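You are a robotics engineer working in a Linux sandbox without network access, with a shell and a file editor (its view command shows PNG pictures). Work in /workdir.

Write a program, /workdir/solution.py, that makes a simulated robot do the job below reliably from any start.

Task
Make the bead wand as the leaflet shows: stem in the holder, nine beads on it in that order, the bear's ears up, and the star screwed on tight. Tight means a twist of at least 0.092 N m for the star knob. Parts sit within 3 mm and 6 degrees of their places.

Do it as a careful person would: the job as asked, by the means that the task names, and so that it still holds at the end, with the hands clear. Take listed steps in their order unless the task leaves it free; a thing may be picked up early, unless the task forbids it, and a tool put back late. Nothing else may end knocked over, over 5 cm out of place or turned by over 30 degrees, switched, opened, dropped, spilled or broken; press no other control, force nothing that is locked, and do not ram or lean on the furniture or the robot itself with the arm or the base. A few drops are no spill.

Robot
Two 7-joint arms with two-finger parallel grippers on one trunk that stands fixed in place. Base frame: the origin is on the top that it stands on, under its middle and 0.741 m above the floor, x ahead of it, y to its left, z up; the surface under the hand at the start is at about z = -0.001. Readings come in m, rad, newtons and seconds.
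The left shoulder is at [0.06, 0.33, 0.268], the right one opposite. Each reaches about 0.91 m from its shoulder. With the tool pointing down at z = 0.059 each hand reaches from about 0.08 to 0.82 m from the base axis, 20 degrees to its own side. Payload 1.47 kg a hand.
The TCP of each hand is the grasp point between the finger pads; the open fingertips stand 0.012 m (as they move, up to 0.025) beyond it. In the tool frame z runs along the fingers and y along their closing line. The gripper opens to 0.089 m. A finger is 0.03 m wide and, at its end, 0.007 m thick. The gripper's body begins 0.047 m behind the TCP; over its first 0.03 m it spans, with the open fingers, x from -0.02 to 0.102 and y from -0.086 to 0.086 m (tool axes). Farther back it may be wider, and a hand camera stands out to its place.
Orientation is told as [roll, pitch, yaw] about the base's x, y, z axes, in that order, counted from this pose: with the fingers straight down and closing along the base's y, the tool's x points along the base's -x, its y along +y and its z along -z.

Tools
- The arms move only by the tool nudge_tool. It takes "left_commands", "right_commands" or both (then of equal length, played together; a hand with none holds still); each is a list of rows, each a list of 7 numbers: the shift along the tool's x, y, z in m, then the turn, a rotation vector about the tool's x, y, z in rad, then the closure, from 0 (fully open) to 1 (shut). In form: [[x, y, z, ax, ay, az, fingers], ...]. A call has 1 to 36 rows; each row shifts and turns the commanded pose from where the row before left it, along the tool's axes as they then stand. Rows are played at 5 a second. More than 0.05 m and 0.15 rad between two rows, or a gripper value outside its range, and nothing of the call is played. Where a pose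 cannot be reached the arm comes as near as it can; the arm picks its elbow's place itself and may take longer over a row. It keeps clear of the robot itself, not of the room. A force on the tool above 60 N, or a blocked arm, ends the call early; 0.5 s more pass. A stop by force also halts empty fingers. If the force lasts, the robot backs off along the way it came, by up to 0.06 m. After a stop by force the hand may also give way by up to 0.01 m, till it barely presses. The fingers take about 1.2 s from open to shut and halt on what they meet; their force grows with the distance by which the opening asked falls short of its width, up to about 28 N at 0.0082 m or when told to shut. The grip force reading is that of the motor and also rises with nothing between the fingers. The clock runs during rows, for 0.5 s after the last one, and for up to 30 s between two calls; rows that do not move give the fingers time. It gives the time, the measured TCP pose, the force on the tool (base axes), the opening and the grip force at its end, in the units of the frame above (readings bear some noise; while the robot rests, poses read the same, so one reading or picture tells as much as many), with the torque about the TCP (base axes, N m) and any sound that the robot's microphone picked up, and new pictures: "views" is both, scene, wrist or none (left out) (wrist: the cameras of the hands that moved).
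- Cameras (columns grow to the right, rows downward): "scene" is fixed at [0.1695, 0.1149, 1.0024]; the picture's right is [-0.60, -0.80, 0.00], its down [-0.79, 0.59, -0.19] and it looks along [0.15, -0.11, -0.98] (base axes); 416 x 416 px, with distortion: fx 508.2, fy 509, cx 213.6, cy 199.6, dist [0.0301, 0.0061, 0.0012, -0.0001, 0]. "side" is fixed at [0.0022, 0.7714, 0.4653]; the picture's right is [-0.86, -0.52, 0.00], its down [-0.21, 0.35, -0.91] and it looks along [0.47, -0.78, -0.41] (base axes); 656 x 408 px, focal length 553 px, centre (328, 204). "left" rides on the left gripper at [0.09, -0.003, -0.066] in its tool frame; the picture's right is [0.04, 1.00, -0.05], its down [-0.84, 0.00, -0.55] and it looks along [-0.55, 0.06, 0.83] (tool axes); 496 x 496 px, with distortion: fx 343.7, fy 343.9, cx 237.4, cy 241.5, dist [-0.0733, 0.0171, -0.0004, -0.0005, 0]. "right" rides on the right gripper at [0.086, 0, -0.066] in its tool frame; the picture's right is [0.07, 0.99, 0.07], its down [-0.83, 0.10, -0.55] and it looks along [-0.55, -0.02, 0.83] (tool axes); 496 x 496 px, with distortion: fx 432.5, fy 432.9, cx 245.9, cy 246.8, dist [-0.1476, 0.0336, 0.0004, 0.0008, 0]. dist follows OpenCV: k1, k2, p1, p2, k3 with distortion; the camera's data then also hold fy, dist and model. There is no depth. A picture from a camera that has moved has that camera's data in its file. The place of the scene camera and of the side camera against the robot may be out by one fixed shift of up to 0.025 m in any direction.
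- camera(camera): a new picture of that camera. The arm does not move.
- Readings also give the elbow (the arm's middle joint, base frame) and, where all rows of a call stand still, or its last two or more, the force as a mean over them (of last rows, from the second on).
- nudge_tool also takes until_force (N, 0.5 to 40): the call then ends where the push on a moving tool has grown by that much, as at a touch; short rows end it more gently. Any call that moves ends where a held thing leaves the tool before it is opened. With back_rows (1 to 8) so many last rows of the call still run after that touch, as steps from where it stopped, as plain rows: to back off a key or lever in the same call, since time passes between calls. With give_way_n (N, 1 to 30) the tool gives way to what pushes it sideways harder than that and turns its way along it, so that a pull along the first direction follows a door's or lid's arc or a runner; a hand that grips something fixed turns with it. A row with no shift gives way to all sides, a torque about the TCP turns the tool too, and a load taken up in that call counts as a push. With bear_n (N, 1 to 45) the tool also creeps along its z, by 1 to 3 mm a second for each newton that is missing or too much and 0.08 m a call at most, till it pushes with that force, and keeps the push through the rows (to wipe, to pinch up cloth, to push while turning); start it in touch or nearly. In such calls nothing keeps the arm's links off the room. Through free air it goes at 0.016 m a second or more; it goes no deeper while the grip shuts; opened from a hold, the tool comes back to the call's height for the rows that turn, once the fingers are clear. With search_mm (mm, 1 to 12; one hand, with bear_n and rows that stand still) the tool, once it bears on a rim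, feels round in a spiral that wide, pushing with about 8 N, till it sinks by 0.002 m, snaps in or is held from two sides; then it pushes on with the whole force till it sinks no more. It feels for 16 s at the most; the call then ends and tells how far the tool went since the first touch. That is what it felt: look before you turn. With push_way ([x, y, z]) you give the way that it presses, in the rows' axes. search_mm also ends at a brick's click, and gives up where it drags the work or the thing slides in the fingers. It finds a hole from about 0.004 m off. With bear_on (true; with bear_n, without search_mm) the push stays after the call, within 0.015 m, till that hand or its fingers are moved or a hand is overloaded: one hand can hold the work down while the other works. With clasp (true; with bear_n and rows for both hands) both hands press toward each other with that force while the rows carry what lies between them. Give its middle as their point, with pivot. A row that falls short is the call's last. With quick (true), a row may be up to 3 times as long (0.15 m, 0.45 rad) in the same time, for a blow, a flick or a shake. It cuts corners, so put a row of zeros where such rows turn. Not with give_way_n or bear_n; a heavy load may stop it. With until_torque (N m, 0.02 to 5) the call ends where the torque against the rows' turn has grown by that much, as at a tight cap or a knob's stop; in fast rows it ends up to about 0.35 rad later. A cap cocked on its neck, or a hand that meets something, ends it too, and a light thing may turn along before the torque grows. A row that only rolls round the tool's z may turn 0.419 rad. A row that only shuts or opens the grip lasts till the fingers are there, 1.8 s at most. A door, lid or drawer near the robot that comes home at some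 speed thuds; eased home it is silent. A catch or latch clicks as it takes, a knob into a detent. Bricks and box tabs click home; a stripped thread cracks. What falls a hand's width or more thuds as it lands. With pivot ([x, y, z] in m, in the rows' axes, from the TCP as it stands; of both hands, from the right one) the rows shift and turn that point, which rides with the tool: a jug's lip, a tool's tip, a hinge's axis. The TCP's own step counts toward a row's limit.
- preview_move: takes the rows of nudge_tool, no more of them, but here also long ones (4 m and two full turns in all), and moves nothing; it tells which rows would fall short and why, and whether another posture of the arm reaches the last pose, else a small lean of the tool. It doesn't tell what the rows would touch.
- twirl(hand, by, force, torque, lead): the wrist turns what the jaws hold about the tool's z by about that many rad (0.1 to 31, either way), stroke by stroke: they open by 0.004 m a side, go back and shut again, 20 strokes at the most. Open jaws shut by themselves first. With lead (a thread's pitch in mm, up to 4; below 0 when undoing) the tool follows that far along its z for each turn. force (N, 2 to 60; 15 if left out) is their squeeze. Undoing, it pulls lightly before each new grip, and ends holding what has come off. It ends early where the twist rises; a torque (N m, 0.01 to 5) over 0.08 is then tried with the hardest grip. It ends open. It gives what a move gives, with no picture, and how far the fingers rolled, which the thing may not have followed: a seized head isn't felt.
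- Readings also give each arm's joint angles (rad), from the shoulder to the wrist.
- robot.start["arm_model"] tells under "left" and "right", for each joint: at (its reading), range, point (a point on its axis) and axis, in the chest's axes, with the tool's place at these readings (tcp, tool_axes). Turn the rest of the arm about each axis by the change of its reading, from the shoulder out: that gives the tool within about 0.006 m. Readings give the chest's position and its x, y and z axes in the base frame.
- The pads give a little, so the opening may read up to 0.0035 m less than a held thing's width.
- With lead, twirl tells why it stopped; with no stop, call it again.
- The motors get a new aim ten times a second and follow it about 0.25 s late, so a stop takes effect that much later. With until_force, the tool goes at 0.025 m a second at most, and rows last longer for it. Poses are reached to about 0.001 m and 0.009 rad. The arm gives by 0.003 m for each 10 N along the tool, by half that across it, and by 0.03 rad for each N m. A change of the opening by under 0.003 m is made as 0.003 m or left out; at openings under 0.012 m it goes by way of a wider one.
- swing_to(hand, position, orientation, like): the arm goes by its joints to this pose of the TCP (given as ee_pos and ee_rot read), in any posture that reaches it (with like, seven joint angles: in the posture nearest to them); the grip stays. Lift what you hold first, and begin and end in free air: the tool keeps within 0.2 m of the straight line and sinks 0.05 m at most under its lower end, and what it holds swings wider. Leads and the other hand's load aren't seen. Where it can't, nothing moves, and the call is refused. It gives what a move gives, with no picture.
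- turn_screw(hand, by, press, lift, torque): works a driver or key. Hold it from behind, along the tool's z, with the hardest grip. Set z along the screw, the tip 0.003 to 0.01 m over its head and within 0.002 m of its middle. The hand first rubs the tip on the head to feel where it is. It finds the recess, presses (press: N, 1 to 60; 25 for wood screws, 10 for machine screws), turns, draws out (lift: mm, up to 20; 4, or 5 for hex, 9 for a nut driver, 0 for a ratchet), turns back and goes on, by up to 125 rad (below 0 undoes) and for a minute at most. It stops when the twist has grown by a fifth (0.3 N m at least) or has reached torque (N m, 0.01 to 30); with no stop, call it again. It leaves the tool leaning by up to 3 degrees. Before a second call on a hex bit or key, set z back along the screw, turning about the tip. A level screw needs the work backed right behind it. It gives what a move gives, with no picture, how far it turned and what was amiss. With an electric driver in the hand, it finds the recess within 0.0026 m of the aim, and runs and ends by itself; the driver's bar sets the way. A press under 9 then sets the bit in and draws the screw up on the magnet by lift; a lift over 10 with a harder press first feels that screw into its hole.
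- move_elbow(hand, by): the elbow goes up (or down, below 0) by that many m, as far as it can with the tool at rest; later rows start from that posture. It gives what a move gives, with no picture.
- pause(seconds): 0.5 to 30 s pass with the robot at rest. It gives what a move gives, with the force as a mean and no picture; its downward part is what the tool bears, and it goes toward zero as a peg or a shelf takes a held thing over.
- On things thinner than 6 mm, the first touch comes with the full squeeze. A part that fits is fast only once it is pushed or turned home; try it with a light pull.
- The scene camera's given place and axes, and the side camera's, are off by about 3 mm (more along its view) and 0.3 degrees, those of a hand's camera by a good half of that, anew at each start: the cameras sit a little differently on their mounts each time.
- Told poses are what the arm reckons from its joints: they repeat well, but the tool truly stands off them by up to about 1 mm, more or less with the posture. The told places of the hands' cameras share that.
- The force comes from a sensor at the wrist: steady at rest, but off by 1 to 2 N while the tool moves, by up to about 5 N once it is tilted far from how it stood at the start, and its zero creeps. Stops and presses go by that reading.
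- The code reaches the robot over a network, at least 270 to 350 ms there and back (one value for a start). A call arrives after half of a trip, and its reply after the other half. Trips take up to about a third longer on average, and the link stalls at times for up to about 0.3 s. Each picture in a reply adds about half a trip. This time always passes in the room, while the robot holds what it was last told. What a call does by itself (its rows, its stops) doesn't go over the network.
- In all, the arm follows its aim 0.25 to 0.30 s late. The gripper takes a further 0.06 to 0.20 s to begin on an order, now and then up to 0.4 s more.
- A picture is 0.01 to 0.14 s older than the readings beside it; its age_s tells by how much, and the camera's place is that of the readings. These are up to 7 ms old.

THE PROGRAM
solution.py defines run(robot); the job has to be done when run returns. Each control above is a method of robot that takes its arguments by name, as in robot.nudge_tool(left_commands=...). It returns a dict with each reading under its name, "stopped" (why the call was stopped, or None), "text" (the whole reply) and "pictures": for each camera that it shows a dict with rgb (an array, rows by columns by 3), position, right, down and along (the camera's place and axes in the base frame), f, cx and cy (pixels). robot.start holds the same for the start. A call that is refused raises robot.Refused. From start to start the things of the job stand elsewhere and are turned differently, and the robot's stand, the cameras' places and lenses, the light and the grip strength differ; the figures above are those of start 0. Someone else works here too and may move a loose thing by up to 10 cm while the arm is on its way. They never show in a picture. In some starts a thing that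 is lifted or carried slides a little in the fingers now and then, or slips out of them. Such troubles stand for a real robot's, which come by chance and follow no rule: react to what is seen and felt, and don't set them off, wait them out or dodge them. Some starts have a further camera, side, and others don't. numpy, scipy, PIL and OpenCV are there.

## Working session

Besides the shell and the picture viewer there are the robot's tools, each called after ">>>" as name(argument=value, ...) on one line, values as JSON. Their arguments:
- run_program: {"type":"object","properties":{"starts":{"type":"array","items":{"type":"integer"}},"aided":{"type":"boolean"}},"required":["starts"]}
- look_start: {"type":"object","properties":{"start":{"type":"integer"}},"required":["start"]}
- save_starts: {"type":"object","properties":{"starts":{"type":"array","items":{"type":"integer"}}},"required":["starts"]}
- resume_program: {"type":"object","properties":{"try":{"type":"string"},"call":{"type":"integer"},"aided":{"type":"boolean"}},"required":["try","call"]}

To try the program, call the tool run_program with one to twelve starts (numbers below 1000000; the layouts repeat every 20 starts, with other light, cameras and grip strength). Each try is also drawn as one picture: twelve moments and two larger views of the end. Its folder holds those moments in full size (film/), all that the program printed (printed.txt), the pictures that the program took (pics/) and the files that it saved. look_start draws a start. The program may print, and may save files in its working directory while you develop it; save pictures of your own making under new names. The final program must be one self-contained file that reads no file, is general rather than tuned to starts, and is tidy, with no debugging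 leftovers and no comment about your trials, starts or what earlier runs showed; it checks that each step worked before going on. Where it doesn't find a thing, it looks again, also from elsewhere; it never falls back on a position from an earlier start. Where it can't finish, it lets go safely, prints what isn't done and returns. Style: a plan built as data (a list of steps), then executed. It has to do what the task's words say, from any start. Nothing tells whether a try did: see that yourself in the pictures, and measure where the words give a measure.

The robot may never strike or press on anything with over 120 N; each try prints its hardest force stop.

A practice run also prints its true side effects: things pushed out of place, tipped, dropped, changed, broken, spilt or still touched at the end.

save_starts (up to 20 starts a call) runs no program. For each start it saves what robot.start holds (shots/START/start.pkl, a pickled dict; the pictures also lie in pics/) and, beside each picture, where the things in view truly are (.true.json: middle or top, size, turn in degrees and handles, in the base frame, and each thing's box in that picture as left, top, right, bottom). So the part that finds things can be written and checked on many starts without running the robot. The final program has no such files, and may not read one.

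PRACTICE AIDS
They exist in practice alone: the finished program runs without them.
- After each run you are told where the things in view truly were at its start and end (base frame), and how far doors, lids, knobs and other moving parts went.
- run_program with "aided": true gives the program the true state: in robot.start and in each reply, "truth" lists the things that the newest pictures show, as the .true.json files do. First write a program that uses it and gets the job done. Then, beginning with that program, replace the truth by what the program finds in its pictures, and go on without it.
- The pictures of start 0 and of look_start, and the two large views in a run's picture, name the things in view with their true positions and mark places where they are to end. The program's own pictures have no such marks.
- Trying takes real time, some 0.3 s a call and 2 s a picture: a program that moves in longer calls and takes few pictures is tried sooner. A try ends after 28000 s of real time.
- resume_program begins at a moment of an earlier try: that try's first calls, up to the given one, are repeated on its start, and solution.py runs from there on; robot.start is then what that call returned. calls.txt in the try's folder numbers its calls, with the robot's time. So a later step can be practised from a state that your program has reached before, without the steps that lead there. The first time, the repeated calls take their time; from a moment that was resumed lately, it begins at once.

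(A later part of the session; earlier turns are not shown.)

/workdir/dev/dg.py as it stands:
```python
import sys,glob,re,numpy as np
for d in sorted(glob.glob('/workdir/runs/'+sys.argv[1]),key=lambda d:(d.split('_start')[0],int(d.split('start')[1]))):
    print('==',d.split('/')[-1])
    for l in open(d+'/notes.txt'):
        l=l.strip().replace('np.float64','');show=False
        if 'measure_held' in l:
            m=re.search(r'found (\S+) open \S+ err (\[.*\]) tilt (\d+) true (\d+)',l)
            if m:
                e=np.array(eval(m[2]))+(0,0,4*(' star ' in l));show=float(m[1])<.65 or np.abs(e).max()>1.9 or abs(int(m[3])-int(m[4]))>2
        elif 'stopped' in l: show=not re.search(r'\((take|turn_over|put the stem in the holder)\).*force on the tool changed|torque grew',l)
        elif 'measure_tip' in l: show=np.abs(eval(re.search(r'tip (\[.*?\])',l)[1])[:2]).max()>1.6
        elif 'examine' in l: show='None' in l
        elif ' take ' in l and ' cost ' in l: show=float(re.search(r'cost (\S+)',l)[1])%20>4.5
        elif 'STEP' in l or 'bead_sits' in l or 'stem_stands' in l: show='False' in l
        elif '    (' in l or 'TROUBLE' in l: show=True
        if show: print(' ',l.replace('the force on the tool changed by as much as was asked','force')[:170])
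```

View /workdir/out/s.png

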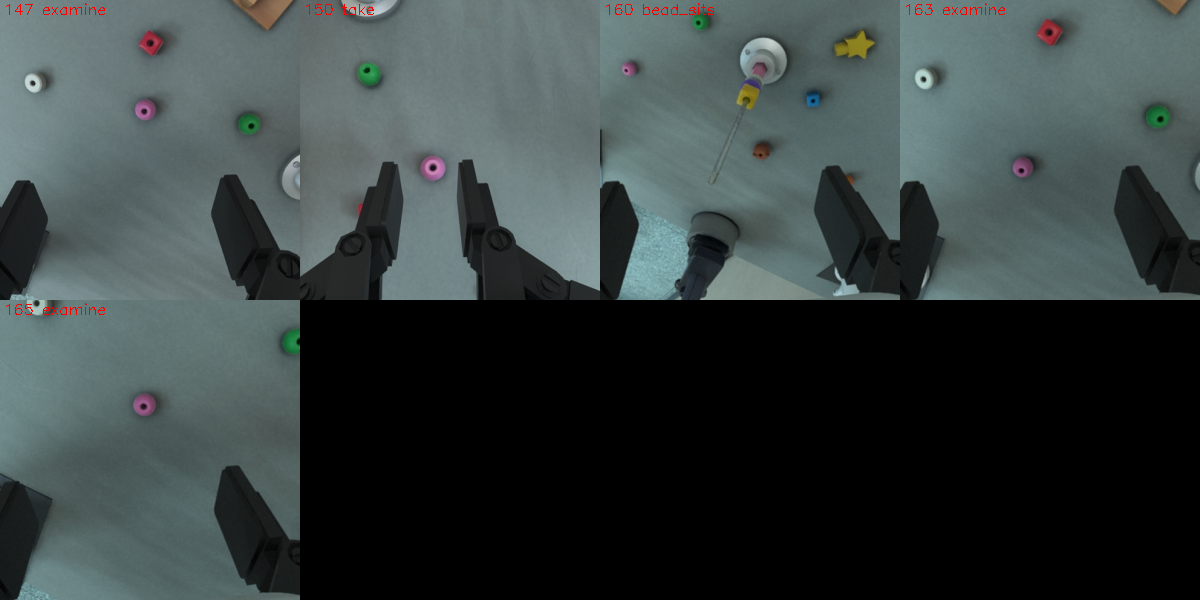

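>>> run_program(starts=[52,53,54,55,56,57,59,62,68,78], aided=true)

```text
start 52: the program ran to its end; ended at 454 s after 262 calls; force stops 0; side effects: none; picture: runs/022_start52/film.png
truly, at the start (base frame, m): wand stem middle [0.367, 0.102, 0.014], turned 17.0 degrees; white ring bead middle [0.399, -0.481, 0.0], turned -127.0 degrees; purple round bead middle [0.198, -0.258, 0.003], turned -167.0 degrees; yellow cube bead middle [0.25, -0.151, 0.003], turned -138.0 degrees; pink round bead middle [0.243, -0.002, 0.003], turned -78.0 degrees; bear head bead middle [0.323, -0.184, 0.006], turned 78.0 degrees; green round bead middle [0.207, -0.14, 0.003], turned -97.0 degrees; blue cube bead middle [0.422, -0.145, 0.003], turned -131.0 degrees; pink round bead middle [0.223, 0.064, 0.003], turned 29.0 degrees; white ring bead middle [0.372, -0.19, 0.0], turned 64.0 degrees; star knob middle [0.268, 0.26, 0.002], turned -47.0 degrees; wand leaflet middle [0.543, 0.004, 0.132], turned -73.0 degrees; orange round bead middle [0.306, -0.295, 0.003], turned -36.0 degrees; white lidded tub middle [0.536, 0.383, 0.026], turned -74.0 degrees; red cube bead middle [0.261, 0.112, 0.003], turned -14.0 degrees; pink lidded tub middle [0.504, 0.477, 0.026], turned -99.0 degrees
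truly, at the end (base frame, m): wand stem middle [0.324, -0.082, 0.116], turned -77.0 degrees; white ring bead middle [0.399, -0.481, 0.0], turned -127.0 degrees; purple round bead middle [0.148, -0.286, 0.003], turned -168.0 degrees; yellow cube bead middle [0.25, -0.151, 0.003], turned -138.0 degrees; pink round bead middle [0.243, -0.002, 0.003], turned -78.0 degrees; bear head bead middle [0.323, -0.184, 0.006], turned 78.0 degrees; green round bead middle [0.207, -0.14, 0.003], turned -97.0 degrees; blue cube bead middle [0.422, -0.145, 0.003], turned -131.0 degrees; pink round bead middle [0.223, 0.064, 0.003], turned 29.0 degrees; white ring bead middle [0.325, -0.082, 0.082], turned 86.0 degrees; star knob middle [0.268, 0.26, 0.002], turned -47.0 degrees; orange round bead middle [0.306, -0.295, 0.003], turned -36.0 degrees
thread bead 2: the purple part is no longer where it was
thread bead 2: the arm fell short of its aim
thread bead 2: the arm fell short of its aim
thread bead 2: the arm fell short of its aim
thread bead 2: no free way to the purple part
thread bead 2: the arm fell short of its aim
thread bead 2: the arm fell short of its aim
Not done: thread bead 2; thread bead 3; thread bead 4; thread bead 5; thread bead 6; thread bead 7; thread bead 8; thread bead 9; start the star on its thread; screw the star tight; take the hands away

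start 53: the program ran to its end; ended at 944 s after 465 calls; force stops 0; side effects: none; picture: runs/022_start53/film.png
truly, at the start (base frame, m): wand stem middle [0.468, 0.169, 0.011], turned -12.0 degrees; white ring bead middle [0.362, -0.016, -0.002], turned 138.0 degrees; purple round bead middle [0.288, -0.012, 0.0], turned 60.0 degrees; yellow cube bead middle [0.299, 0.219, 0.0], turned 31.0 degrees; pink round bead middle [0.587, 0.29, 0.0], turned 99.0 degrees; bear head bead middle [0.149, -0.093, 0.003], turned 48.0 degrees; green round bead middle [0.298, -0.114, 0.0], turned 117.0 degrees; blue cube bead middle [0.208, 0.212, 0.0], turned 51.0 degrees; pink round bead middle [0.036, -0.172, 0.0], turned 53.0 degrees; white ring bead middle [0.491, 0.355, -0.002], turned 68.0 degrees; star knob middle [0.369, -0.287, -0.001], turned 38.0 degrees; red cube bead middle [0.388, 0.214, 0.0], turned -98.0 degrees; wand leaflet middle [0.584, -0.013, 0.125], turned -98.0 degrees; orange round bead middle [0.217, -0.156, 0.0], turned -98.0 degrees
truly, at the end (base frame, m): wand stem middle [0.344, 0.023, 0.106], turned 75.0 degrees; white ring bead middle [0.343, 0.023, 0.075], turned 67.0 degrees; purple round bead middle [0.344, 0.023, 0.088], turned 60.0 degrees; yellow cube bead middle [0.343, 0.024, 0.103], turned -24.0 degrees; pink round bead middle [0.344, 0.023, 0.118], turned 28.0 degrees; bear head bead middle [0.344, 0.023, 0.137], turned 41.0 degrees; green round bead middle [0.344, 0.024, 0.155], turned 153.0 degrees; blue cube bead middle [0.344, 0.024, 0.17], turned -24.0 degrees; pink round bead middle [0.344, 0.023, 0.185], turned 73.0 degrees; white ring bead middle [0.344, 0.023, 0.198], turned -10.0 degrees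; star knob middle [0.344, 0.023, 0.225], turned -154.0 degrees; red cube bead middle [0.388, 0.214, 0.0], turned -98.0 degrees; orange round bead middle [0.217, -0.156, 0.0], turned -98.0 degrees
The star is tightened with 0.144 N m.
The bead wand is finished.

start 54: the program ran to its end; ended at 872 s after 441 calls; force stops 0; side effects: none; picture: runs/022_start54/film.png
truly, at the start (base frame, m): wand stem middle [0.323, 0.266, 0.019], turned 11.0 degrees; white ring bead middle [0.321, 0.065, 0.005], turned -45.0 degrees; purple round bead middle [0.153, 0.113, 0.008], turned -39.0 degrees; yellow cube bead middle [0.164, 0.042, 0.008], turned -91.0 degrees; pink round bead middle [0.363, 0.027, 0.008], turned 144.0 degrees; bear head bead middle [0.181, 0.205, 0.011], turned 37.0 degrees; green round bead middle [0.415, -0.091, 0.008], turned -56.0 degrees; blue cube bead middle [0.288, 0.211, 0.008], turned -163.0 degrees; pink round bead middle [0.201, -0.03, 0.008], turned -56.0 degrees; white ring bead middle [0.253, -0.243, 0.005], turned 54.0 degrees; star knob middle [0.325, -0.241, 0.007], turned 37.0 degrees; wand leaflet middle [0.527, 0.13, 0.134], turned -80.0 degrees; orange round bead middle [0.237, -0.124, 0.008], turned -37.0 degrees; yellow lidded tub middle [0.651, -0.327, 0.031], turned -99.0 degrees; red cube bead middle [0.227, 0.292, 0.008], turned -41.0 degrees
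truly, at the end (base frame, m): wand stem middle [0.267, 0.086, 0.123], turned 102.0 degrees; white ring bead middle [0.268, 0.086, 0.088], turned -109.0 degrees; purple round bead middle [0.267, 0.087, 0.102], turned -52.0 degrees; yellow cube bead middle [0.267, 0.086, 0.119], turned -44.0 degrees; pink round bead middle [0.267, 0.086, 0.136], turned 169.0 degrees; bear head bead middle [0.267, 0.087, 0.155], turned 35.0 degrees; green round bead middle [0.267, 0.086, 0.175], turned -48.0 degrees; blue cube bead middle [0.267, 0.087, 0.191], turned 158.0 degrees; pink round bead middle [0.267, 0.086, 0.208], turned -83.0 degrees; white ring bead middle [0.267, 0.086, 0.222], turned 7.0 degrees; star knob middle [0.267, 0.086, 0.251], turned 133.0 degrees; red cube bead middle [0.227, 0.292, 0.008], turned -41.0 degrees
The star is tightened with 0.152 N m.
The bead wand is finished.

start 55: the program ran to its end; ended at 884 s after 430 calls; force stops 0; side effects: none; picture: runs/022_start55/film.png
truly, at the start (base frame, m): wand stem middle [0.4, 0.153, 0.011], turned 15.0 degrees; white ring bead middle [0.473, -0.033, -0.002], turned -137.0 degrees; purple round bead middle [0.405, -0.129, 0.0], turned -149.0 degrees; yellow cube bead middle [0.517, -0.285, 0.0], turned 160.0 degrees; pink round bead middle [0.195, 0.216, 0.0], turned 68.0 degrees; bear head bead middle [0.14, 0.154, 0.003], turned 104.0 degrees; green round bead middle [0.277, 0.039, 0.0], turned 58.0 degrees; blue cube bead middle [0.325, 0.114, 0.0], turned -58.0 degrees; pink round bead middle [0.319, 0.059, 0.0], turned -2.0 degrees; white ring bead middle [0.403, -0.239, -0.002], turned 51.0 degrees; star knob middle [0.43, -0.297, -0.001], turned 172.0 degrees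; orange round bead middle [0.337, -0.25, 0.0], turned -40.0 degrees; red cube bead middle [0.312, 0.163, 0.0], turned -129.0 degrees; wand leaflet middle [0.592, 0.068, 0.122], turned -75.0 degrees
truly, at the end (base frame, m): wand stem middle [0.355, -0.031, 0.114], turned -78.0 degrees; white ring bead middle [0.355, -0.031, 0.08], turned -179.0 degrees; purple round bead middle [0.355, -0.031, 0.094], turned -122.0 degrees; yellow cube bead middle [0.356, -0.031, 0.11], turned -158.0 degrees; pink round bead middle [0.356, -0.031, 0.199], turned 63.0 degrees; bear head bead middle [0.355, -0.031, 0.146], turned 81.0 degrees; green round bead middle [0.355, -0.03, 0.166], turned 4.0 degrees; blue cube bead middle [0.356, -0.031, 0.182], turned -93.0 degrees; pink round bead middle [0.355, -0.031, 0.127], turned -53.0 degrees; white ring bead middle [0.355, -0.031, 0.212], turned 69.0 degrees; star knob middle [0.355, -0.031, 0.241], turned 127.0 degrees; orange round bead middle [0.337, -0.25, 0.0], turned -40.0 degrees; red cube bead middle [0.312, 0.163, 0.0], turned -129.0 degrees
The star is tightened with 0.152 N m.
The bead wand is finished.

start 56: the program ran to its end; ended at 926 s after 453 calls; force stops 0; side effects: none; picture: runs/022_start56/film.png
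truly, at the start (base frame, m): wand stem middle [0.415, 0.049, 0.016], turned -5.0 degrees; white ring bead middle [0.388, -0.179, 0.004], turned 73.0 degrees; purple round bead middle [0.163, -0.18, 0.006], turned -81.0 degrees; yellow cube bead middle [0.251, 0.247, 0.006], turned -32.0 degrees; pink round bead middle [0.277, 0.191, 0.006], turned 52.0 degrees; bear head bead middle [0.231, -0.185, 0.009], turned -44.0 degrees; green round bead middle [0.186, -0.251, 0.006], turned -34.0 degrees; blue cube bead middle [0.398, 0.204, 0.006], turned 140.0 degrees; pink round bead middle [0.29, -0.197, 0.006], turned 32.0 degrees; white ring bead middle [0.274, -0.01, 0.004], turned 2.0 degrees; star knob middle [0.36, -0.221, 0.005], turned -170.0 degrees; red cube bead middle [0.32, 0.101, 0.006], turned -90.0 degrees; wand leaflet middle [0.573, -0.113, 0.125], turned -99.0 degrees; orange round bead middle [0.212, -0.313, 0.006], turned -89.0 degrees
truly, at the end (base frame, m): wand stem middle [0.31, -0.11, 0.113], turned -97.0 degrees; white ring bead middle [0.311, -0.11, 0.081], turned 99.0 degrees; purple round bead middle [0.31, -0.11, 0.094], turned -87.0 degrees; yellow cube bead middle [0.311, -0.11, 0.11], turned -157.0 degrees; pink round bead middle [0.31, -0.111, 0.193], turned -62.0 degrees; bear head bead middle [0.311, -0.111, 0.144], turned 1.0 degrees; green round bead middle [0.31, -0.11, 0.162], turned -50.0 degrees; blue cube bead middle [0.311, -0.11, 0.178], turned 134.0 degrees; pink round bead middle [0.31, -0.11, 0.126], turned 38.0 degrees; white ring bead middle [0.311, -0.111, 0.206], turned 8.0 degrees; star knob middle [0.31, -0.11, 0.233], turned -72.0 degrees; orange round bead middle [0.212, -0.313, 0.006], turned -89.0 degrees
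The star is tightened with 0.146 N m.
The bead wand is finished.

start 57: the program ran to its end; ended at 505 s after 238 calls; force stops 0; side effects: none; picture: runs/022_start57/film.png
truly, at the start (base frame, m): wand stem middle [0.377, 0.053, 0.014], turned -10.0 degrees; white ring bead middle [0.343, 0.184, 0.0], turned -159.0 degrees; purple round bead middle [0.148, -0.132, 0.003], turned 9.0 degrees; yellow cube bead middle [0.241, 0.04, 0.003], turned 168.0 degrees; pink round bead middle [0.286, 0.225, 0.003], turned -174.0 degrees; bear head bead middle [0.254, -0.006, 0.006], turned 97.0 degrees; green round bead middle [0.268, -0.323, 0.003], turned -175.0 degrees; blue cube bead middle [0.307, 0.016, 0.003], turned -13.0 degrees; pink round bead middle [0.181, -0.079, 0.003], turned -160.0 degrees; white ring bead middle [0.322, -0.207, 0.0], turned 121.0 degrees; star knob middle [0.209, -0.441, 0.001], turned 16.0 degrees; wand leaflet middle [0.525, -0.045, 0.124], turned -102.0 degrees; red cube bead middle [0.288, 0.099, 0.003], turned -117.0 degrees; yellow lidded tub middle [0.451, -0.614, 0.024], turned -112.0 degrees; orange round bead middle [0.135, -0.284, 0.003], turned -130.0 degrees; white lidded tub middle [0.659, 0.23, 0.024], turned -101.0 degrees
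truly, at the end (base frame, m): wand stem middle [0.377, 0.048, 0.014], turned -10.0 degrees; white ring bead middle [0.343, 0.184, 0.0], turned -159.0 degrees; purple round bead middle [0.148, -0.132, 0.003], turned 9.0 degrees; yellow cube bead middle [0.241, 0.04, 0.003], turned 168.0 degrees; pink round bead middle [0.286, 0.225, 0.003], turned -174.0 degrees; bear head bead middle [0.254, -0.006, 0.006], turned 97.0 degrees; green round bead middle [0.268, -0.323, 0.003], turned -175.0 degrees; blue cube bead middle [0.307, 0.016, 0.003], turned -13.0 degrees; pink round bead middle [0.181, -0.079, 0.003], turned -160.0 degrees; white ring bead middle [0.322, -0.207, 0.0], turned 121.0 degrees; star knob middle [0.209, -0.441, 0.001], turned 16.0 degrees; orange round bead middle [0.135, -0.284, 0.003], turned -130.0 degrees
put the stem in the holder: the stem doesn't go into the holder
put the stem in the holder: the stem sits badly in the fingers
put the stem in the holder: the stem sits badly in the fingers
put the stem in the holder: the stem sits badly in the fingers
put the stem in the holder: the stem sits badly in the fingers
put the stem in the holder: the stem sits badly in the fingers
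put the stem in the holder: the stem sits badly in the fingers
Not done: put the stem in the holder; thread bead 1; thread bead 2; thread bead 3; thread bead 4; thread bead 5; thread bead 6; thread bead 7; thread bead 8; thread bead 9; start the star on its thread; screw the star tight; take the hands away

start 59: the program ran to its end; ended at 907 s after 451 calls; force stops 0; side effects: none; picture: runs/022_start59/film.png
truly, at the start (base frame, m): wand stem middle [0.443, 0.2, 0.018], turned -1.0 degrees; white ring bead middle [0.219, -0.175, 0.005], turned -118.0 degrees; purple round bead middle [0.386, 0.0, 0.007], turned 169.0 degrees; yellow cube bead middle [0.346, -0.201, 0.007], turned 158.0 degrees; pink round bead middle [0.429, -0.129, 0.007], turned -39.0 degrees; bear head bead middle [0.228, 0.087, 0.01], turned 82.0 degrees; green round bead middle [0.302, 0.304, 0.007], turned -162.0 degrees; blue cube bead middle [0.363, 0.068, 0.007], turned 157.0 degrees; pink round bead middle [0.274, -0.084, 0.007], turned -172.0 degrees; white ring bead middle [0.307, 0.028, 0.005], turned 111.0 degrees; star knob middle [0.363, -0.072, 0.006], turned 59.0 degrees; red cube bead middle [0.342, 0.23, 0.007], turned -52.0 degrees; orange round bead middle [0.283, -0.159, 0.007], turned -53.0 degrees; wand leaflet middle [0.619, 0.026, 0.123], turned -91.0 degrees; white lidded tub middle [0.686, 0.432, 0.028], turned -87.0 degrees
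truly, at the end (base frame, m): wand stem middle [0.355, 0.031, 0.116], turned 89.0 degrees; white ring bead middle [0.355, 0.03, 0.21], turned -164.0 degrees; purple round bead middle [0.355, 0.03, 0.097], turned 147.0 degrees; yellow cube bead middle [0.355, 0.031, 0.112], turned 132.0 degrees; pink round bead middle [0.355, 0.03, 0.196], turned 6.0 degrees; bear head bead middle [0.356, 0.031, 0.147], turned 125.0 degrees; green round bead middle [0.355, 0.03, 0.165], turned 172.0 degrees; blue cube bead middle [0.355, 0.03, 0.181], turned 153.0 degrees; pink round bead middle [0.355, 0.03, 0.128], turned -114.0 degrees; white ring bead middle [0.355, 0.031, 0.084], turned 119.0 degrees; star knob middle [0.355, 0.031, 0.237], turned 164.0 degrees; red cube bead middle [0.342, 0.23, 0.007], turned -52.0 degrees; orange round bead middle [0.283, -0.159, 0.007], turned -53.0 degrees
start the star on its thread: the star part has shifted in the fingers
The star is tightened with 0.140 N m.
The bead wand is finished.

start 62: the program ran to its end; ended at 887 s after 452 calls; force stops 0; side effects: none; picture: runs/022_start62/film.png
truly, at the start (base frame, m): wand stem middle [0.351, 0.206, 0.011], turned 17.0 degrees; white ring bead middle [0.102, 0.243, -0.002], turned -10.0 degrees; purple round bead middle [0.381, -0.094, 0.001], turned 127.0 degrees; yellow cube bead middle [0.299, 0.134, 0.001], turned -156.0 degrees; pink round bead middle [0.402, 0.011, 0.001], turned -20.0 degrees; bear head bead middle [0.416, -0.105, 0.003], turned 44.0 degrees; green round bead middle [0.347, -0.041, 0.001], turned 121.0 degrees; blue cube bead middle [0.173, 0.198, 0.001], turned -3.0 degrees; pink round bead middle [0.246, 0.089, 0.001],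 turned 119.0 degrees; white ring bead middle [0.297, -0.296, -0.002], turned 103.0 degrees; star knob middle [0.533, -0.225, -0.001], turned 105.0 degrees; wand leaflet middle [0.567, 0.083, 0.126], turned -76.0 degrees; red cube bead middle [0.26, 0.201, 0.001], turned -77.0 degrees; orange round bead middle [0.297, -0.2, 0.001], turned -137.0 degrees
truly, at the end (base frame, m): wand stem middle [0.312, 0.018, 0.104], turned -81.0 degrees; white ring bead middle [0.312, 0.019, 0.193], turned -26.0 degrees; purple round bead middle [0.312, 0.018, 0.086], turned 123.0 degrees; yellow cube bead middle [0.312, 0.018, 0.1], turned 153.0 degrees; pink round bead middle [0.312, 0.018, 0.115], turned -9.0 degrees; bear head bead middle [0.312, 0.018, 0.133], turned 56.0 degrees; green round bead middle [0.312, 0.018, 0.15], turned 117.0 degrees; blue cube bead middle [0.312, 0.018, 0.165], turned -7.0 degrees; pink round bead middle [0.312, 0.019, 0.18], turned 132.0 degrees; white ring bead middle [0.312, 0.018, 0.073], turned 48.0 degrees; star knob middle [0.312, 0.018, 0.219], turned 51.0 degrees; red cube bead middle [0.26, 0.201, 0.001], turned -77.0 degrees; orange round bead middle [0.297, -0.2, 0.001], turned -137.0 degrees
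thread bead 1: the fingers didn't close on the white part
The star is tightened with 0.143 N m.
The bead wand is finished.

start 68: the program ran to its end; ended at 862 s after 434 calls; force stops 0; side effects: none; picture: runs/022_start68/film.png
truly, at the start (base frame, m): wand stem middle [0.296, 0.195, 0.014], turned 5.0 degrees; white ring bead middle [0.078, -0.096, 0.001], turned 72.0 degrees; purple round bead middle [0.331, -0.239, 0.003], turned 14.0 degrees; yellow cube bead middle [0.213, 0.129, 0.003], turned -112.0 degrees; pink round bead middle [0.101, -0.005, 0.003], turned 120.0 degrees; bear head bead middle [0.355, 0.307, 0.006], turned -60.0 degrees; green round bead middle [0.152, 0.063, 0.003], turned -91.0 degrees; blue cube bead middle [0.219, 0.175, 0.003], turned 85.0 degrees; pink round bead middle [0.048, 0.107, 0.003], turned -56.0 degrees; white ring bead middle [0.313, -0.042, 0.001], turned 0.0 degrees; star knob middle [0.24, -0.055, 0.002], turned 50.0 degrees; wand leaflet middle [0.482, -0.001, 0.127], turned -84.0 degrees; red cube bead middle [0.194, 0.23, 0.003], turned -71.0 degrees; white lidded tub middle [0.501, 0.452, 0.023], turned -67.0 degrees; orange round bead middle [0.174, -0.182, 0.003], turned -55.0 degrees
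truly, at the end (base frame, m): wand stem middle [0.227, 0.019, 0.118], turned 98.0 degrees; white ring bead middle [0.226, 0.019, 0.217], turned 95.0 degrees; purple round bead middle [0.227, 0.02, 0.098], turned 26.0 degrees; yellow cube bead middle [0.227, 0.02, 0.114], turned -89.0 degrees; pink round bead middle [0.226, 0.019, 0.131], turned 108.0 degrees; bear head bead middle [0.226, 0.019, 0.15], turned -137.0 degrees; green round bead middle [0.226, 0.019, 0.17], turned -117.0 degrees; blue cube bead middle [0.226, 0.019, 0.187], turned 115.0 degrees; pink round bead middle [0.226, 0.019, 0.203], turned -75.0 degrees; white ring bead middle [0.227, 0.019, 0.084], turned 43.0 degrees; star knob middle [0.227, 0.019, 0.246], turned 64.0 degrees; red cube bead middle [0.194, 0.23, 0.003], turned -71.0 degrees; orange round bead middle [0.174, -0.182, 0.003], turned -55.0 degrees
The star is tightened with 0.152 N m.
The bead wand is finished.

start 78: the program ran to its end; ended at 968 s after 470 calls; force stops 0; side effects: none; picture: runs/022_start78/film.png
truly, at the start (base frame, m): wand stem middle [0.371, 0.039, 0.01], turned -9.0 degrees; white ring bead middle [0.28, -0.229, -0.003], turned 161.0 degrees; purple round bead middle [0.146, -0.102, -0.001], turned 75.0 degrees; yellow cube bead middle [0.161, -0.388, -0.001], turned -34.0 degrees; pink round bead middle [0.171, -0.189, -0.001], turned -125.0 degrees; bear head bead middle [0.085, -0.159, 0.002], turned 7.0 degrees; green round bead middle [0.312, 0.03, -0.001], turned 24.0 degrees; blue cube bead middle [0.209, 0.237, -0.001], turned -51.0 degrees; pink round bead middle [0.374, 0.222, -0.001], turned 79.0 degrees; white ring bead middle [0.316, -0.147, -0.003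], turned -167.0 degrees; star knob middle [0.315, -0.094, -0.002], turned -152.0 degrees; wand leaflet middle [0.512, -0.096, 0.13], turned -98.0 degrees; red cube bead middle [0.287, 0.077, -0.001], turned -75.0 degrees; white lidded tub middle [0.639, 0.233, 0.022], turned -100.0 degrees; pink lidded tub middle [0.659, 0.329, 0.022], turned -114.0 degrees; orange round bead middle [0.142, -0.307, -0.001], turned -149.0 degrees
truly, at the end (base frame, m): wand stem middle [0.257, -0.111, 0.115], turned -107.0 degrees; white ring bead middle [0.257, -0.112, 0.215], turned 175.0 degrees; purple round bead middle [0.257, -0.111, 0.094], turned 50.0 degrees; yellow cube bead middle [0.257, -0.112, 0.111], turned 107.0 degrees; pink round bead middle [0.257, -0.111, 0.128], turned -114.0 degrees; bear head bead middle [0.258, -0.112, 0.148], turned 0.0 degrees; green round bead middle [0.257, -0.112, 0.167], turned -56.0 degrees; blue cube bead middle [0.258, -0.111, 0.184], turned -30.0 degrees; pink round bead middle [0.258, -0.112, 0.201], turned 47.0 degrees; white ring bead middle [0.257, -0.111, 0.08], turned -150.0 degrees; star knob middle [0.257, -0.111, 0.244], turned -102.0 degrees; orange round bead middle [0.142, -0.307, -0.001], turned -149.0 degrees
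thread bead 3: the arm fell short of its aim
The star is tightened with 0.142 N m.
The bead wand is finished.
```

```bash
cd /workdir/dev; python dg.py '022*' | grep -v "bring_to_rod) nudge_tool stopped in row 1[0-3]" | grep -v "(insert_stem)" | cut -c1-150
```

```text
== 022_start52
  [92] TROUBLE thread bead 2: the purple part is no longer where it was
  [96] bead_sits False
  [98] examine ('purple', None)
  [104]    (take) nudge_tool left hand out of reach, approached as far as the arm can: row 2 (row 2: the arm would meet the robot's body; short by 0.0
  [105]    (take) nudge_tool left hand out of reach, approached as far as the arm can: row 1 (row 1: the arm would meet the robot's body; short by 0.0
  [106]    (take) nudge_tool left hand out of reach, approached as far as the arm can: row 1 (row 1: the arm would meet the robot's body; short by 0.0
  [107] TROUBLE thread bead 2: the arm fell short of its aim
  [110] bead_sits False
  [119]    (take) nudge_tool right hand out of reach, approached as far as the arm can: row 2 (row 2: the arm would meet the robot's body; short by 0.
  [120]    (take) nudge_tool right hand out of reach, approached as far as the arm can: row 1 (row 1: the arm would meet the robot's body; short by 0.
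  [121]    (take) nudge_tool right hand out of reach, approached as far as the arm can: row 1 (row 1: the arm would meet the robot's body; short by 0.
  [122] TROUBLE thread bead 2: the arm fell short of its aim
  [125] bead_sits False
  [132]    (take) nudge_tool left hand out of reach, approached as far as the arm can: row 2 (row 2: the arm would meet the robot's body; short by 0.0
  [133]    (take) nudge_tool left hand out of reach, approached as far as the arm can: row 1 (row 1: the arm would meet the robot's body; short by 0.0
  [134]    (take) nudge_tool left hand out of reach, approached as far as the arm can: row 1 (row 1: the arm would meet the robot's body; short by 0.0
  [135] TROUBLE thread bead 2: the arm fell short of its aim
  [139] bead_sits False
  [164] TROUBLE thread bead 2: no free way to the purple part
  [169] bead_sits False
  [184]    (take) nudge_tool right hand out of reach, approached as far as the arm can: row 1 (row 1: the arm would meet the robot's body; short by 0.
  [185]    (take) nudge_tool right hand out of reach, approached as far as the arm can: row 1 (row 1: the arm would meet the robot's body; short by 0.
  [186]    (take) nudge_tool right hand out of reach, approached as far as the arm can: row 1 (row 1: the arm would meet the robot's body; short by 0.
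  [187] TROUBLE thread bead 2: the arm fell short of its aim
  [191] bead_sits False
  [206]    (take) nudge_tool right hand out of reach, approached as far as the arm can: row 1 (row 1: the arm would meet the robot's body; short by 0.
  [207]    (take) nudge_tool right hand out of reach, approached as far as the arm can: row 1 (row 1: the arm would meet the robot's body; short by 0.
  [208]    (take) nudge_tool right hand out of reach, approached as far as the arm can: row 1 (row 1: the arm would meet the robot's body; short by 0.
  [209] TROUBLE thread bead 2: the arm fell short of its aim
  [213] bead_sits False
  [213] STEP thread bead 2 False 446.0
  [215] TROUBLE Not done: thread bead 2; thread bead 3; thread bead 4; thread bead 5; thread bead 6; thread bead 7; thread bead 8; thread bead 9; star
== 022_start53
== 022_start54
== 022_start55
== 022_start56
== 022_start57
  [1]    (read_leaflet) swing_to head pan, tilt: [-0.281, 1.114]
  [2]    (read_leaflet) swing_to head pan, tilt: [-0.281, 1.114]
  [4]    (read_leaflet) swing_to head pan, tilt: [-0.281, 1.114]
  [6]    (find_holder) swing_to head pan, tilt: [-0.281, 1.114]
  [8]    (find_holder) swing_to head pan, tilt: [-0.281, 1.114]
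  [10]    (find_holder) swing_to head pan, tilt: [-0.281, 1.114]
  [12]    (look over the bench) swing_to head pan, tilt: [-0.281, 1.114]
  [14]    (look over the bench) swing_to head pan, tilt: [-0.281, 1.114]
  [16]    (look over the bench) swing_to head pan, tilt: [-0.281, 1.114]
  [18]    (look over the bench) swing_to head pan, tilt: [-0.281, 1.114]
  [20]    (look over the bench) swing_to head pan, tilt: [-0.281, 1.114]
  [21]    (look over the bench) swing_to head pan, tilt: [-0.281, 1.114]
  [31]    (put the stem in the holder) swing_to head pan, tilt: [-0.281, 1.114]
  [32]    (put the stem in the holder) swing_to head pan, tilt: [-0.281, 1.114]
  [34]    (put the stem in the holder) swing_to head pan, tilt: [-0.281, 1.114]
  [36]    (put the stem in the holder) swing_to head pan, tilt: [-0.281, 1.114]
  [38]    (put the stem in the holder) nudge_tool head pan, tilt: [-0.281, 1.114]
  [39]    (put the stem in the holder) swing_to head pan, tilt: [-0.281, 1.114]
  [41]    (put the stem in the holder) nudge_tool head pan, tilt: [-0.281, 1.114]
  [42]    (put the stem in the holder) nudge_tool head pan, tilt: [-0.281, 1.114]
  [43]    (put the stem in the holder) nudge_tool head pan, tilt: [-0.281, 1.114]
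  [44]    (put the stem in the holder) nudge_tool head pan, tilt: [-0.281, 1.114]
  [46]    (put the stem in the holder) swing_to head pan, tilt: [-0.281, 1.114]
  [47]    (put the stem in the holder) swing_to head pan, tilt: [-0.281, 1.114]
  [48]    (put the stem in the holder) swing_to head pan, tilt: [-0.281, 1.114]
  [55] measure_held_stem stem hold [-32.7, 0.3, 42.7] lean 61.7 found 0.89 open 0.0136 err [-1.4, -0.2, 2.6] tilt 3 true 3
  [62] measure_held_stem stem hold [-32.7, 0.1, 42.8] lean 61.6 found 0.91 open 0.0132 err [-1.2, -0.3, 2.7] tilt 1 true 1
  [68] TROUBLE put the stem in the holder: the stem doesn't go into the holder
  [68]    (put the stem in the holder) nudge_tool head pan, tilt: [-0.281, 1.114]
  [69]    (let_go) nudge_tool head pan, tilt: [-0.281, 1.114]
  [70]    (let_go) swing_to head pan, tilt: [-0.281, 1.114]
  [71]    (let_go) swing_to head pan, tilt: [-0.281, 1.114]
  [72]    (let_go) nudge_tool head pan, tilt: [-0.281, 1.114]
  [73]    (let_go) nudge_tool head pan, tilt: [-0.281, 1.114]
  [74]    (let_go) nudge_tool head pan, tilt: [-0.281, 1.114] | stopped in row 20 (left hand): force
  [75]    (let_go) nudge_tool head pan, tilt: [-0.281, 1.114]
  [76]    (let_go) nudge_tool head pan, tilt: [-0.281, 1.114]
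  [77]    (let_go) nudge_tool head pan, tilt: [-0.281, 1.114]
  [80] stem_stands (False, [0.0, -0.2, 0.0, 1.4], (0.91))
  [81]    (put the stem in the holder) swing_to head pan, tilt: [-0.281, 1.114]
  [83]    (put the stem in the holder) swing_to head pan, tilt: [-0.281, 1.114]
  [85]    (put the stem in the holder) swing_to head pan, tilt: [-0.281, 1.114]
  [87]    (put the stem in the holder) nudge_tool head pan, tilt: [-0.281, 1.114]
  [88]    (put the stem in the holder) swing_to head pan, tilt: [-0.281, 1.114]
  [90]    (put the stem in the holder) nudge_tool head pan, tilt: [-0.281, 1.114]
  [91]    (put the stem in the holder) nudge_tool head pan, tilt: [-0.281, 1.114]
  [92]    (put the stem in the holder) nudge_tool head pan, tilt: [-0.281, 1.114]
  [93]    (put the stem in the holder) nudge_tool head pan, tilt: [-0.281, 1.114]
  [94] TROUBLE put the stem in the holder: the stem sits badly in the fingers
  [95]    (let_go) nudge_tool head pan, tilt: [-0.281, 1.114]
  [96]    (let_go) swing_to head pan, tilt: [-0.281, 1.114]
  [97]    (let_go) nudge_tool head pan, tilt: [-0.281, 1.114]
  [98]    (let_go) nudge_tool head pan, tilt: [-0.281, 1.114]
  [99]    (let_go) nudge_tool head pan, tilt: [-0.281, 1.114] | stopped in row 23 (left hand): force
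  [100]    (let_go) nudge_tool head pan, tilt: [-0.281, 1.114]
  [101]    (let_go) nudge_tool head pan, tilt: [-0.281, 1.114]
  [102]    (let_go) nudge_tool head pan, tilt: [-0.281, 1.114]
  [105] stem_stands (False, [0.0, 0.0, 1.0, -0.7], (0.29))
  [106]    (put the stem in the holder) swing_to head pan, tilt: [-0.281, 1.114]
  [108]    (put the stem in the holder) swing_to head pan, tilt: [-0.281, 1.114]
  [110]    (put the stem in the holder) swing_to head pan, tilt: [-0.281, 1.114]
  [112]    (put the stem in the holder) swing_to head pan, tilt: [-0.281, 1.114]
  [113]    (put the stem in the holder) nudge_tool head pan, tilt: [-0.281, 1.114]
  [114]    (put the stem in the holder) swing_to head pan, tilt: [-0.281, 1.114]
  [115]    (put the stem in the holder) swing_to head pan, tilt: [-0.281, 1.114]
  [116]    (put the stem in the holder) swing_to head pan, tilt: [-0.281, 1.114]
  [118]    (put the stem in the holder) nudge_tool head pan, tilt: [-0.281, 1.114]
  [119]    (put the stem in the holder) nudge_tool head pan, tilt: [-0.281, 1.114]
  [120]    (put the stem in the holder) nudge_tool head pan, tilt: [-0.281, 1.114]
  [121]    (put the stem in the holder) nudge_tool head pan, tilt: [-0.281, 1.114]
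  [122] TROUBLE put the stem in the holder: the stem sits badly in the fingers
  [123]    (let_go) nudge_tool head pan, tilt: [-0.281, 1.114]
  [124]    (let_go) swing_to head pan, tilt: [-0.281, 1.114]
  [125]    (let_go) nudge_tool head pan, tilt: [-0.281, 1.114]
  [126]    (let_go) nudge_tool head pan, tilt: [-0.281, 1.114]
  [127]    (let_go) nudge_tool head pan, tilt: [-0.281, 1.114] | stopped in row 23 (right hand): force
  [128]    (let_go) nudge_tool head pan, tilt: [-0.281, 1.114]
  [129]    (let_go) nudge_tool head pan, tilt: [-0.281, 1.114]
  [130]    (let_go) nudge_tool head pan, tilt: [-0.281, 1.114]
  [134] stem_stands (False, [0.0, -0.2, 0.5, 4.4], (0.3))
  [135]    (put the stem in the holder) swing_to head pan, tilt: [-0.281, 1.114]
  [137]    (put the stem in the holder) swing_to head pan, tilt: [-0.281, 1.114]
  [139]    (put the stem in the holder) swing_to head pan, tilt: [-0.281, 1.114]
  [141]    (put the stem in the holder) nudge_tool head pan, tilt: [-0.281, 1.114]
  [142]    (put the stem in the holder) swing_to head pan, tilt: [-0.281, 1.114]
  [144]    (put the stem in the holder) nudge_tool head pan, tilt: [-0.281, 1.114]
  [145]    (put the stem in the holder) nudge_tool head pan, tilt: [-0.281, 1.114]
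  [146]    (put the stem in the holder) nudge_tool head pan, tilt: [-0.281, 1.114]
  [147]    (put the stem in the holder) nudge_tool head pan, tilt: [-0.281, 1.114]
  [148] TROUBLE put the stem in the holder: the stem sits badly in the fingers
  [149]    (let_go) nudge_tool head pan, tilt: [-0.281, 1.114]
  [150]    (let_go) swing_to head pan, tilt: [-0.281, 1.114]
  [151]    (let_go) nudge_tool head pan, tilt: [-0.281, 1.114]
  [152]    (let_go) nudge_tool head pan, tilt: [-0.281, 1.114]
  [153]    (let_go) nudge_tool head pan, tilt: [-0.281, 1.114] | stopped in row 22 (left hand): force
  [154]    (let_go) nudge_tool head pan, tilt: [-0.281, 1.114]
  [155]    (let_go) nudge_tool head pan, tilt: [-0.281, 1.114]
  [156]    (let_go) nudge_tool head pan, tilt: [-0.281, 1.114]
  [159] stem_stands (False, [0.0, -0.2, 0.7, -2.1], (0.29))
  [160]    (put the stem in the holder) swing_to head pan, tilt: [-0.281, 1.114]
  [162]    (put the stem in the holder) swing_to head pan, tilt: [-0.281, 1.114]
  [164]    (put the stem in the holder) swing_to head pan, tilt: [-0.281, 1.114]
  [166]    (put the stem in the holder) swing_to head pan, tilt: [-0.281, 1.114]
  [167]    (put the stem in the holder) swing_to head pan, tilt: [-0.281, 1.114]
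  [168]    (put the stem in the holder) swing_to head pan, tilt: [-0.281, 1.114]
  [170]    (put the stem in the holder) nudge_tool head pan, tilt: [-0.281, 1.114]
  [171]    (put the stem in the holder) nudge_tool head pan, tilt: [-0.281, 1.114]
  [172]    (put the stem in the holder) nudge_tool head pan, tilt: [-0.281, 1.114]
  [173]    (put the stem in the holder) nudge_tool head pan, tilt: [-0.281, 1.114]
  [174] TROUBLE put the stem in the holder: the stem sits badly in the fingers
  [175]    (let_go) nudge_tool head pan, tilt: [-0.281, 1.114]
  [176]    (let_go) swing_to head pan, tilt: [-0.281, 1.114]
  [177]    (let_go) nudge_tool head pan, tilt: [-0.281, 1.114]
  [178]    (let_go) nudge_tool head pan, tilt: [-0.281, 1.114]
  [179]    (let_go) nudge_tool head pan, tilt: [-0.281, 1.114] | stopped in row 23 (right hand): force
  [180]    (let_go) nudge_tool head pan, tilt: [-0.281, 1.114]
  [181]    (let_go) nudge_tool head pan, tilt: [-0.281, 1.114]
  [182]    (let_go) nudge_tool head pan, tilt: [-0.281, 1.114]
  [185] stem_stands (False, [0.0, 0.0, 1.5, -24.6], (0.31))
  [186]    (put the stem in the holder) swing_to head pan, tilt: [-0.281, 1.114]
  [188]    (put the stem in the holder) swing_to head pan, tilt: [-0.281, 1.114]
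  [190]    (put the stem in the holder) swing_to head pan, tilt: [-0.281, 1.114]
  [192]    (put the stem in the holder) nudge_tool head pan, tilt: [-0.281, 1.114]
  [193]    (put the stem in the holder) swing_to head pan, tilt: [-0.281, 1.114]
  [195]    (put the stem in the holder) nudge_tool head pan, tilt: [-0.281, 1.114]
  [196]    (put the stem in the holder) nudge_tool head pan, tilt: [-0.281, 1.114]
  [197]    (put the stem in the holder) nudge_tool head pan, tilt: [-0.281, 1.114]
  [198]    (put the stem in the holder) nudge_tool head pan, tilt: [-0.281, 1.114]
  [199] TROUBLE put the stem in the holder: the stem sits badly in the fingers
  [200]    (let_go) nudge_tool head pan, tilt: [-0.281, 1.114]
  [201]    (let_go) swing_to head pan, tilt: [-0.281, 1.114]
  [202]    (let_go) nudge_tool head pan, tilt: [-0.281, 1.114]
  [203]    (let_go) nudge_tool head pan, tilt: [-0.281, 1.114]
  [204]    (let_go) nudge_tool head pan, tilt: [-0.281, 1.114] | stopped in row 23 (right hand): force
  [205]    (let_go) nudge_tool head pan, tilt: [-0.281, 1.114]
  [206]    (let_go) nudge_tool head pan, tilt: [-0.281, 1.114]
  [207]    (let_go) nudge_tool head pan, tilt: [-0.281, 1.114]
  [210] stem_stands (False, [0.0, 0.0, 1.3, -30.4], (0.34))
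  [211]    (put the stem in the holder) swing_to head pan, tilt: [-0.281, 1.114]
  [213]    (put the stem in the holder) swing_to head pan, tilt: [-0.281, 1.114]
  [215]    (put the stem in the holder) swing_to head pan, tilt: [-0.281, 1.114]
  [217]    (put the stem in the holder) swing_to head pan, tilt: [-0.281, 1.114]
  [218]    (put the stem in the holder) swing_to head pan, tilt: [-0.281, 1.114]
  [219]    (put the stem in the holder) nudge_tool head pan, tilt: [-0.281, 1.114]
  [220]    (put the stem in the holder) swing_to head pan, tilt: [-0.281, 1.114]
  [222]    (put the stem in the holder) nudge_tool head pan, tilt: [-0.281, 1.114]
  [223]    (put the stem in the holder) nudge_tool head pan, tilt: [-0.281, 1.114]
  [224]    (put the stem in the holder) nudge_tool head pan, tilt: [-0.281, 1.114]
  [225]    (put the stem in the holder) nudge_tool head pan, tilt: [-0.281, 1.114]
  [226] TROUBLE put the stem in the holder: the stem sits badly in the fingers
  [227]    (let_go) nudge_tool head pan, tilt: [-0.281, 1.114]
  [228]    (let_go) swing_to head pan, tilt: [-0.281, 1.114]
  [229]    (let_go) nudge_tool head pan, tilt: [-0.281, 1.114]
  [230]    (let_go) nudge_tool head pan, tilt: [-0.281, 1.114]
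  [231]    (let_go) nudge_tool head pan, tilt: [-0.281, 1.114] | stopped in row 23 (left hand): force
  [232]    (let_go) nudge_tool head pan, tilt: [-0.281, 1.114]
  [233]    (let_go) nudge_tool head pan, tilt: [-0.281, 1.114]
  [234]    (let_go) nudge_tool head pan, tilt: [-0.281, 1.114]
  [237] stem_stands (False, [0.0, 0.2, 0.0, 11.5], (0.29))
  [237] STEP put the stem in the holder False 501.1
  [238] TROUBLE Not done: put the stem in the holder; thread bead 1; thread bead 2; thread bead 3; thread bead 4; thread bead 5; thread bead 6; thread
  [238]    (put the stem in the holder) swing_to head pan, tilt: [-0.281, 1.114]
== 022_start59
  [227] take blue left cost 4.8 at [362.8, 67.6, 7.8] axis [0. 0. 1.] hold [-10.6, 0.0, 19.2] w 0.0156 table 0.0000
  [324] TROUBLE start the star on its thread: the star part has shifted in the fingers
  [330]    (let_go) nudge_tool stopped in row 20 (left hand): force
== 022_start62
  [72] TROUBLE thread bead 1: the fingers didn't close on the white part
  [75] bead_sits False
  [77] examine ('white', None)
  [358] measure_tip [0.1, 1.7, 1.2] n 10 last [0.9, 0.9, 3.4]
== 022_start68
== 022_start78
  [122] measure_held purple hold [-10.5, -0.0, 19.8] lean 45.9 found 1.00 open 0.0209 err [0.3, 0.2, 2.4] tilt 0 true 0
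  [137]    (take) nudge_tool right hand out of reach, approached as far as the arm can: row 1 (row 1: the arm would meet the robot's body; short by 0.
  [138]    (take) nudge_tool right hand out of reach, approached as far as the arm can: row 1 (row 1: the arm would meet the robot's body; short by 0.
  [139]    (take) nudge_tool right hand out of reach, approached as far as the arm can: row 1 (row 1: the arm would meet the robot's body; short by 0.
  [140] TROUBLE thread bead 3: the arm fell short of its aim
  [143] bead_sits False
  [223] measure_held brown hold [-8.4, 0.0, 17.9] lean 45.9 found 0.92 open 0.0279 err [-0.1, 0.3, 2.5] tilt 0 true 0
```

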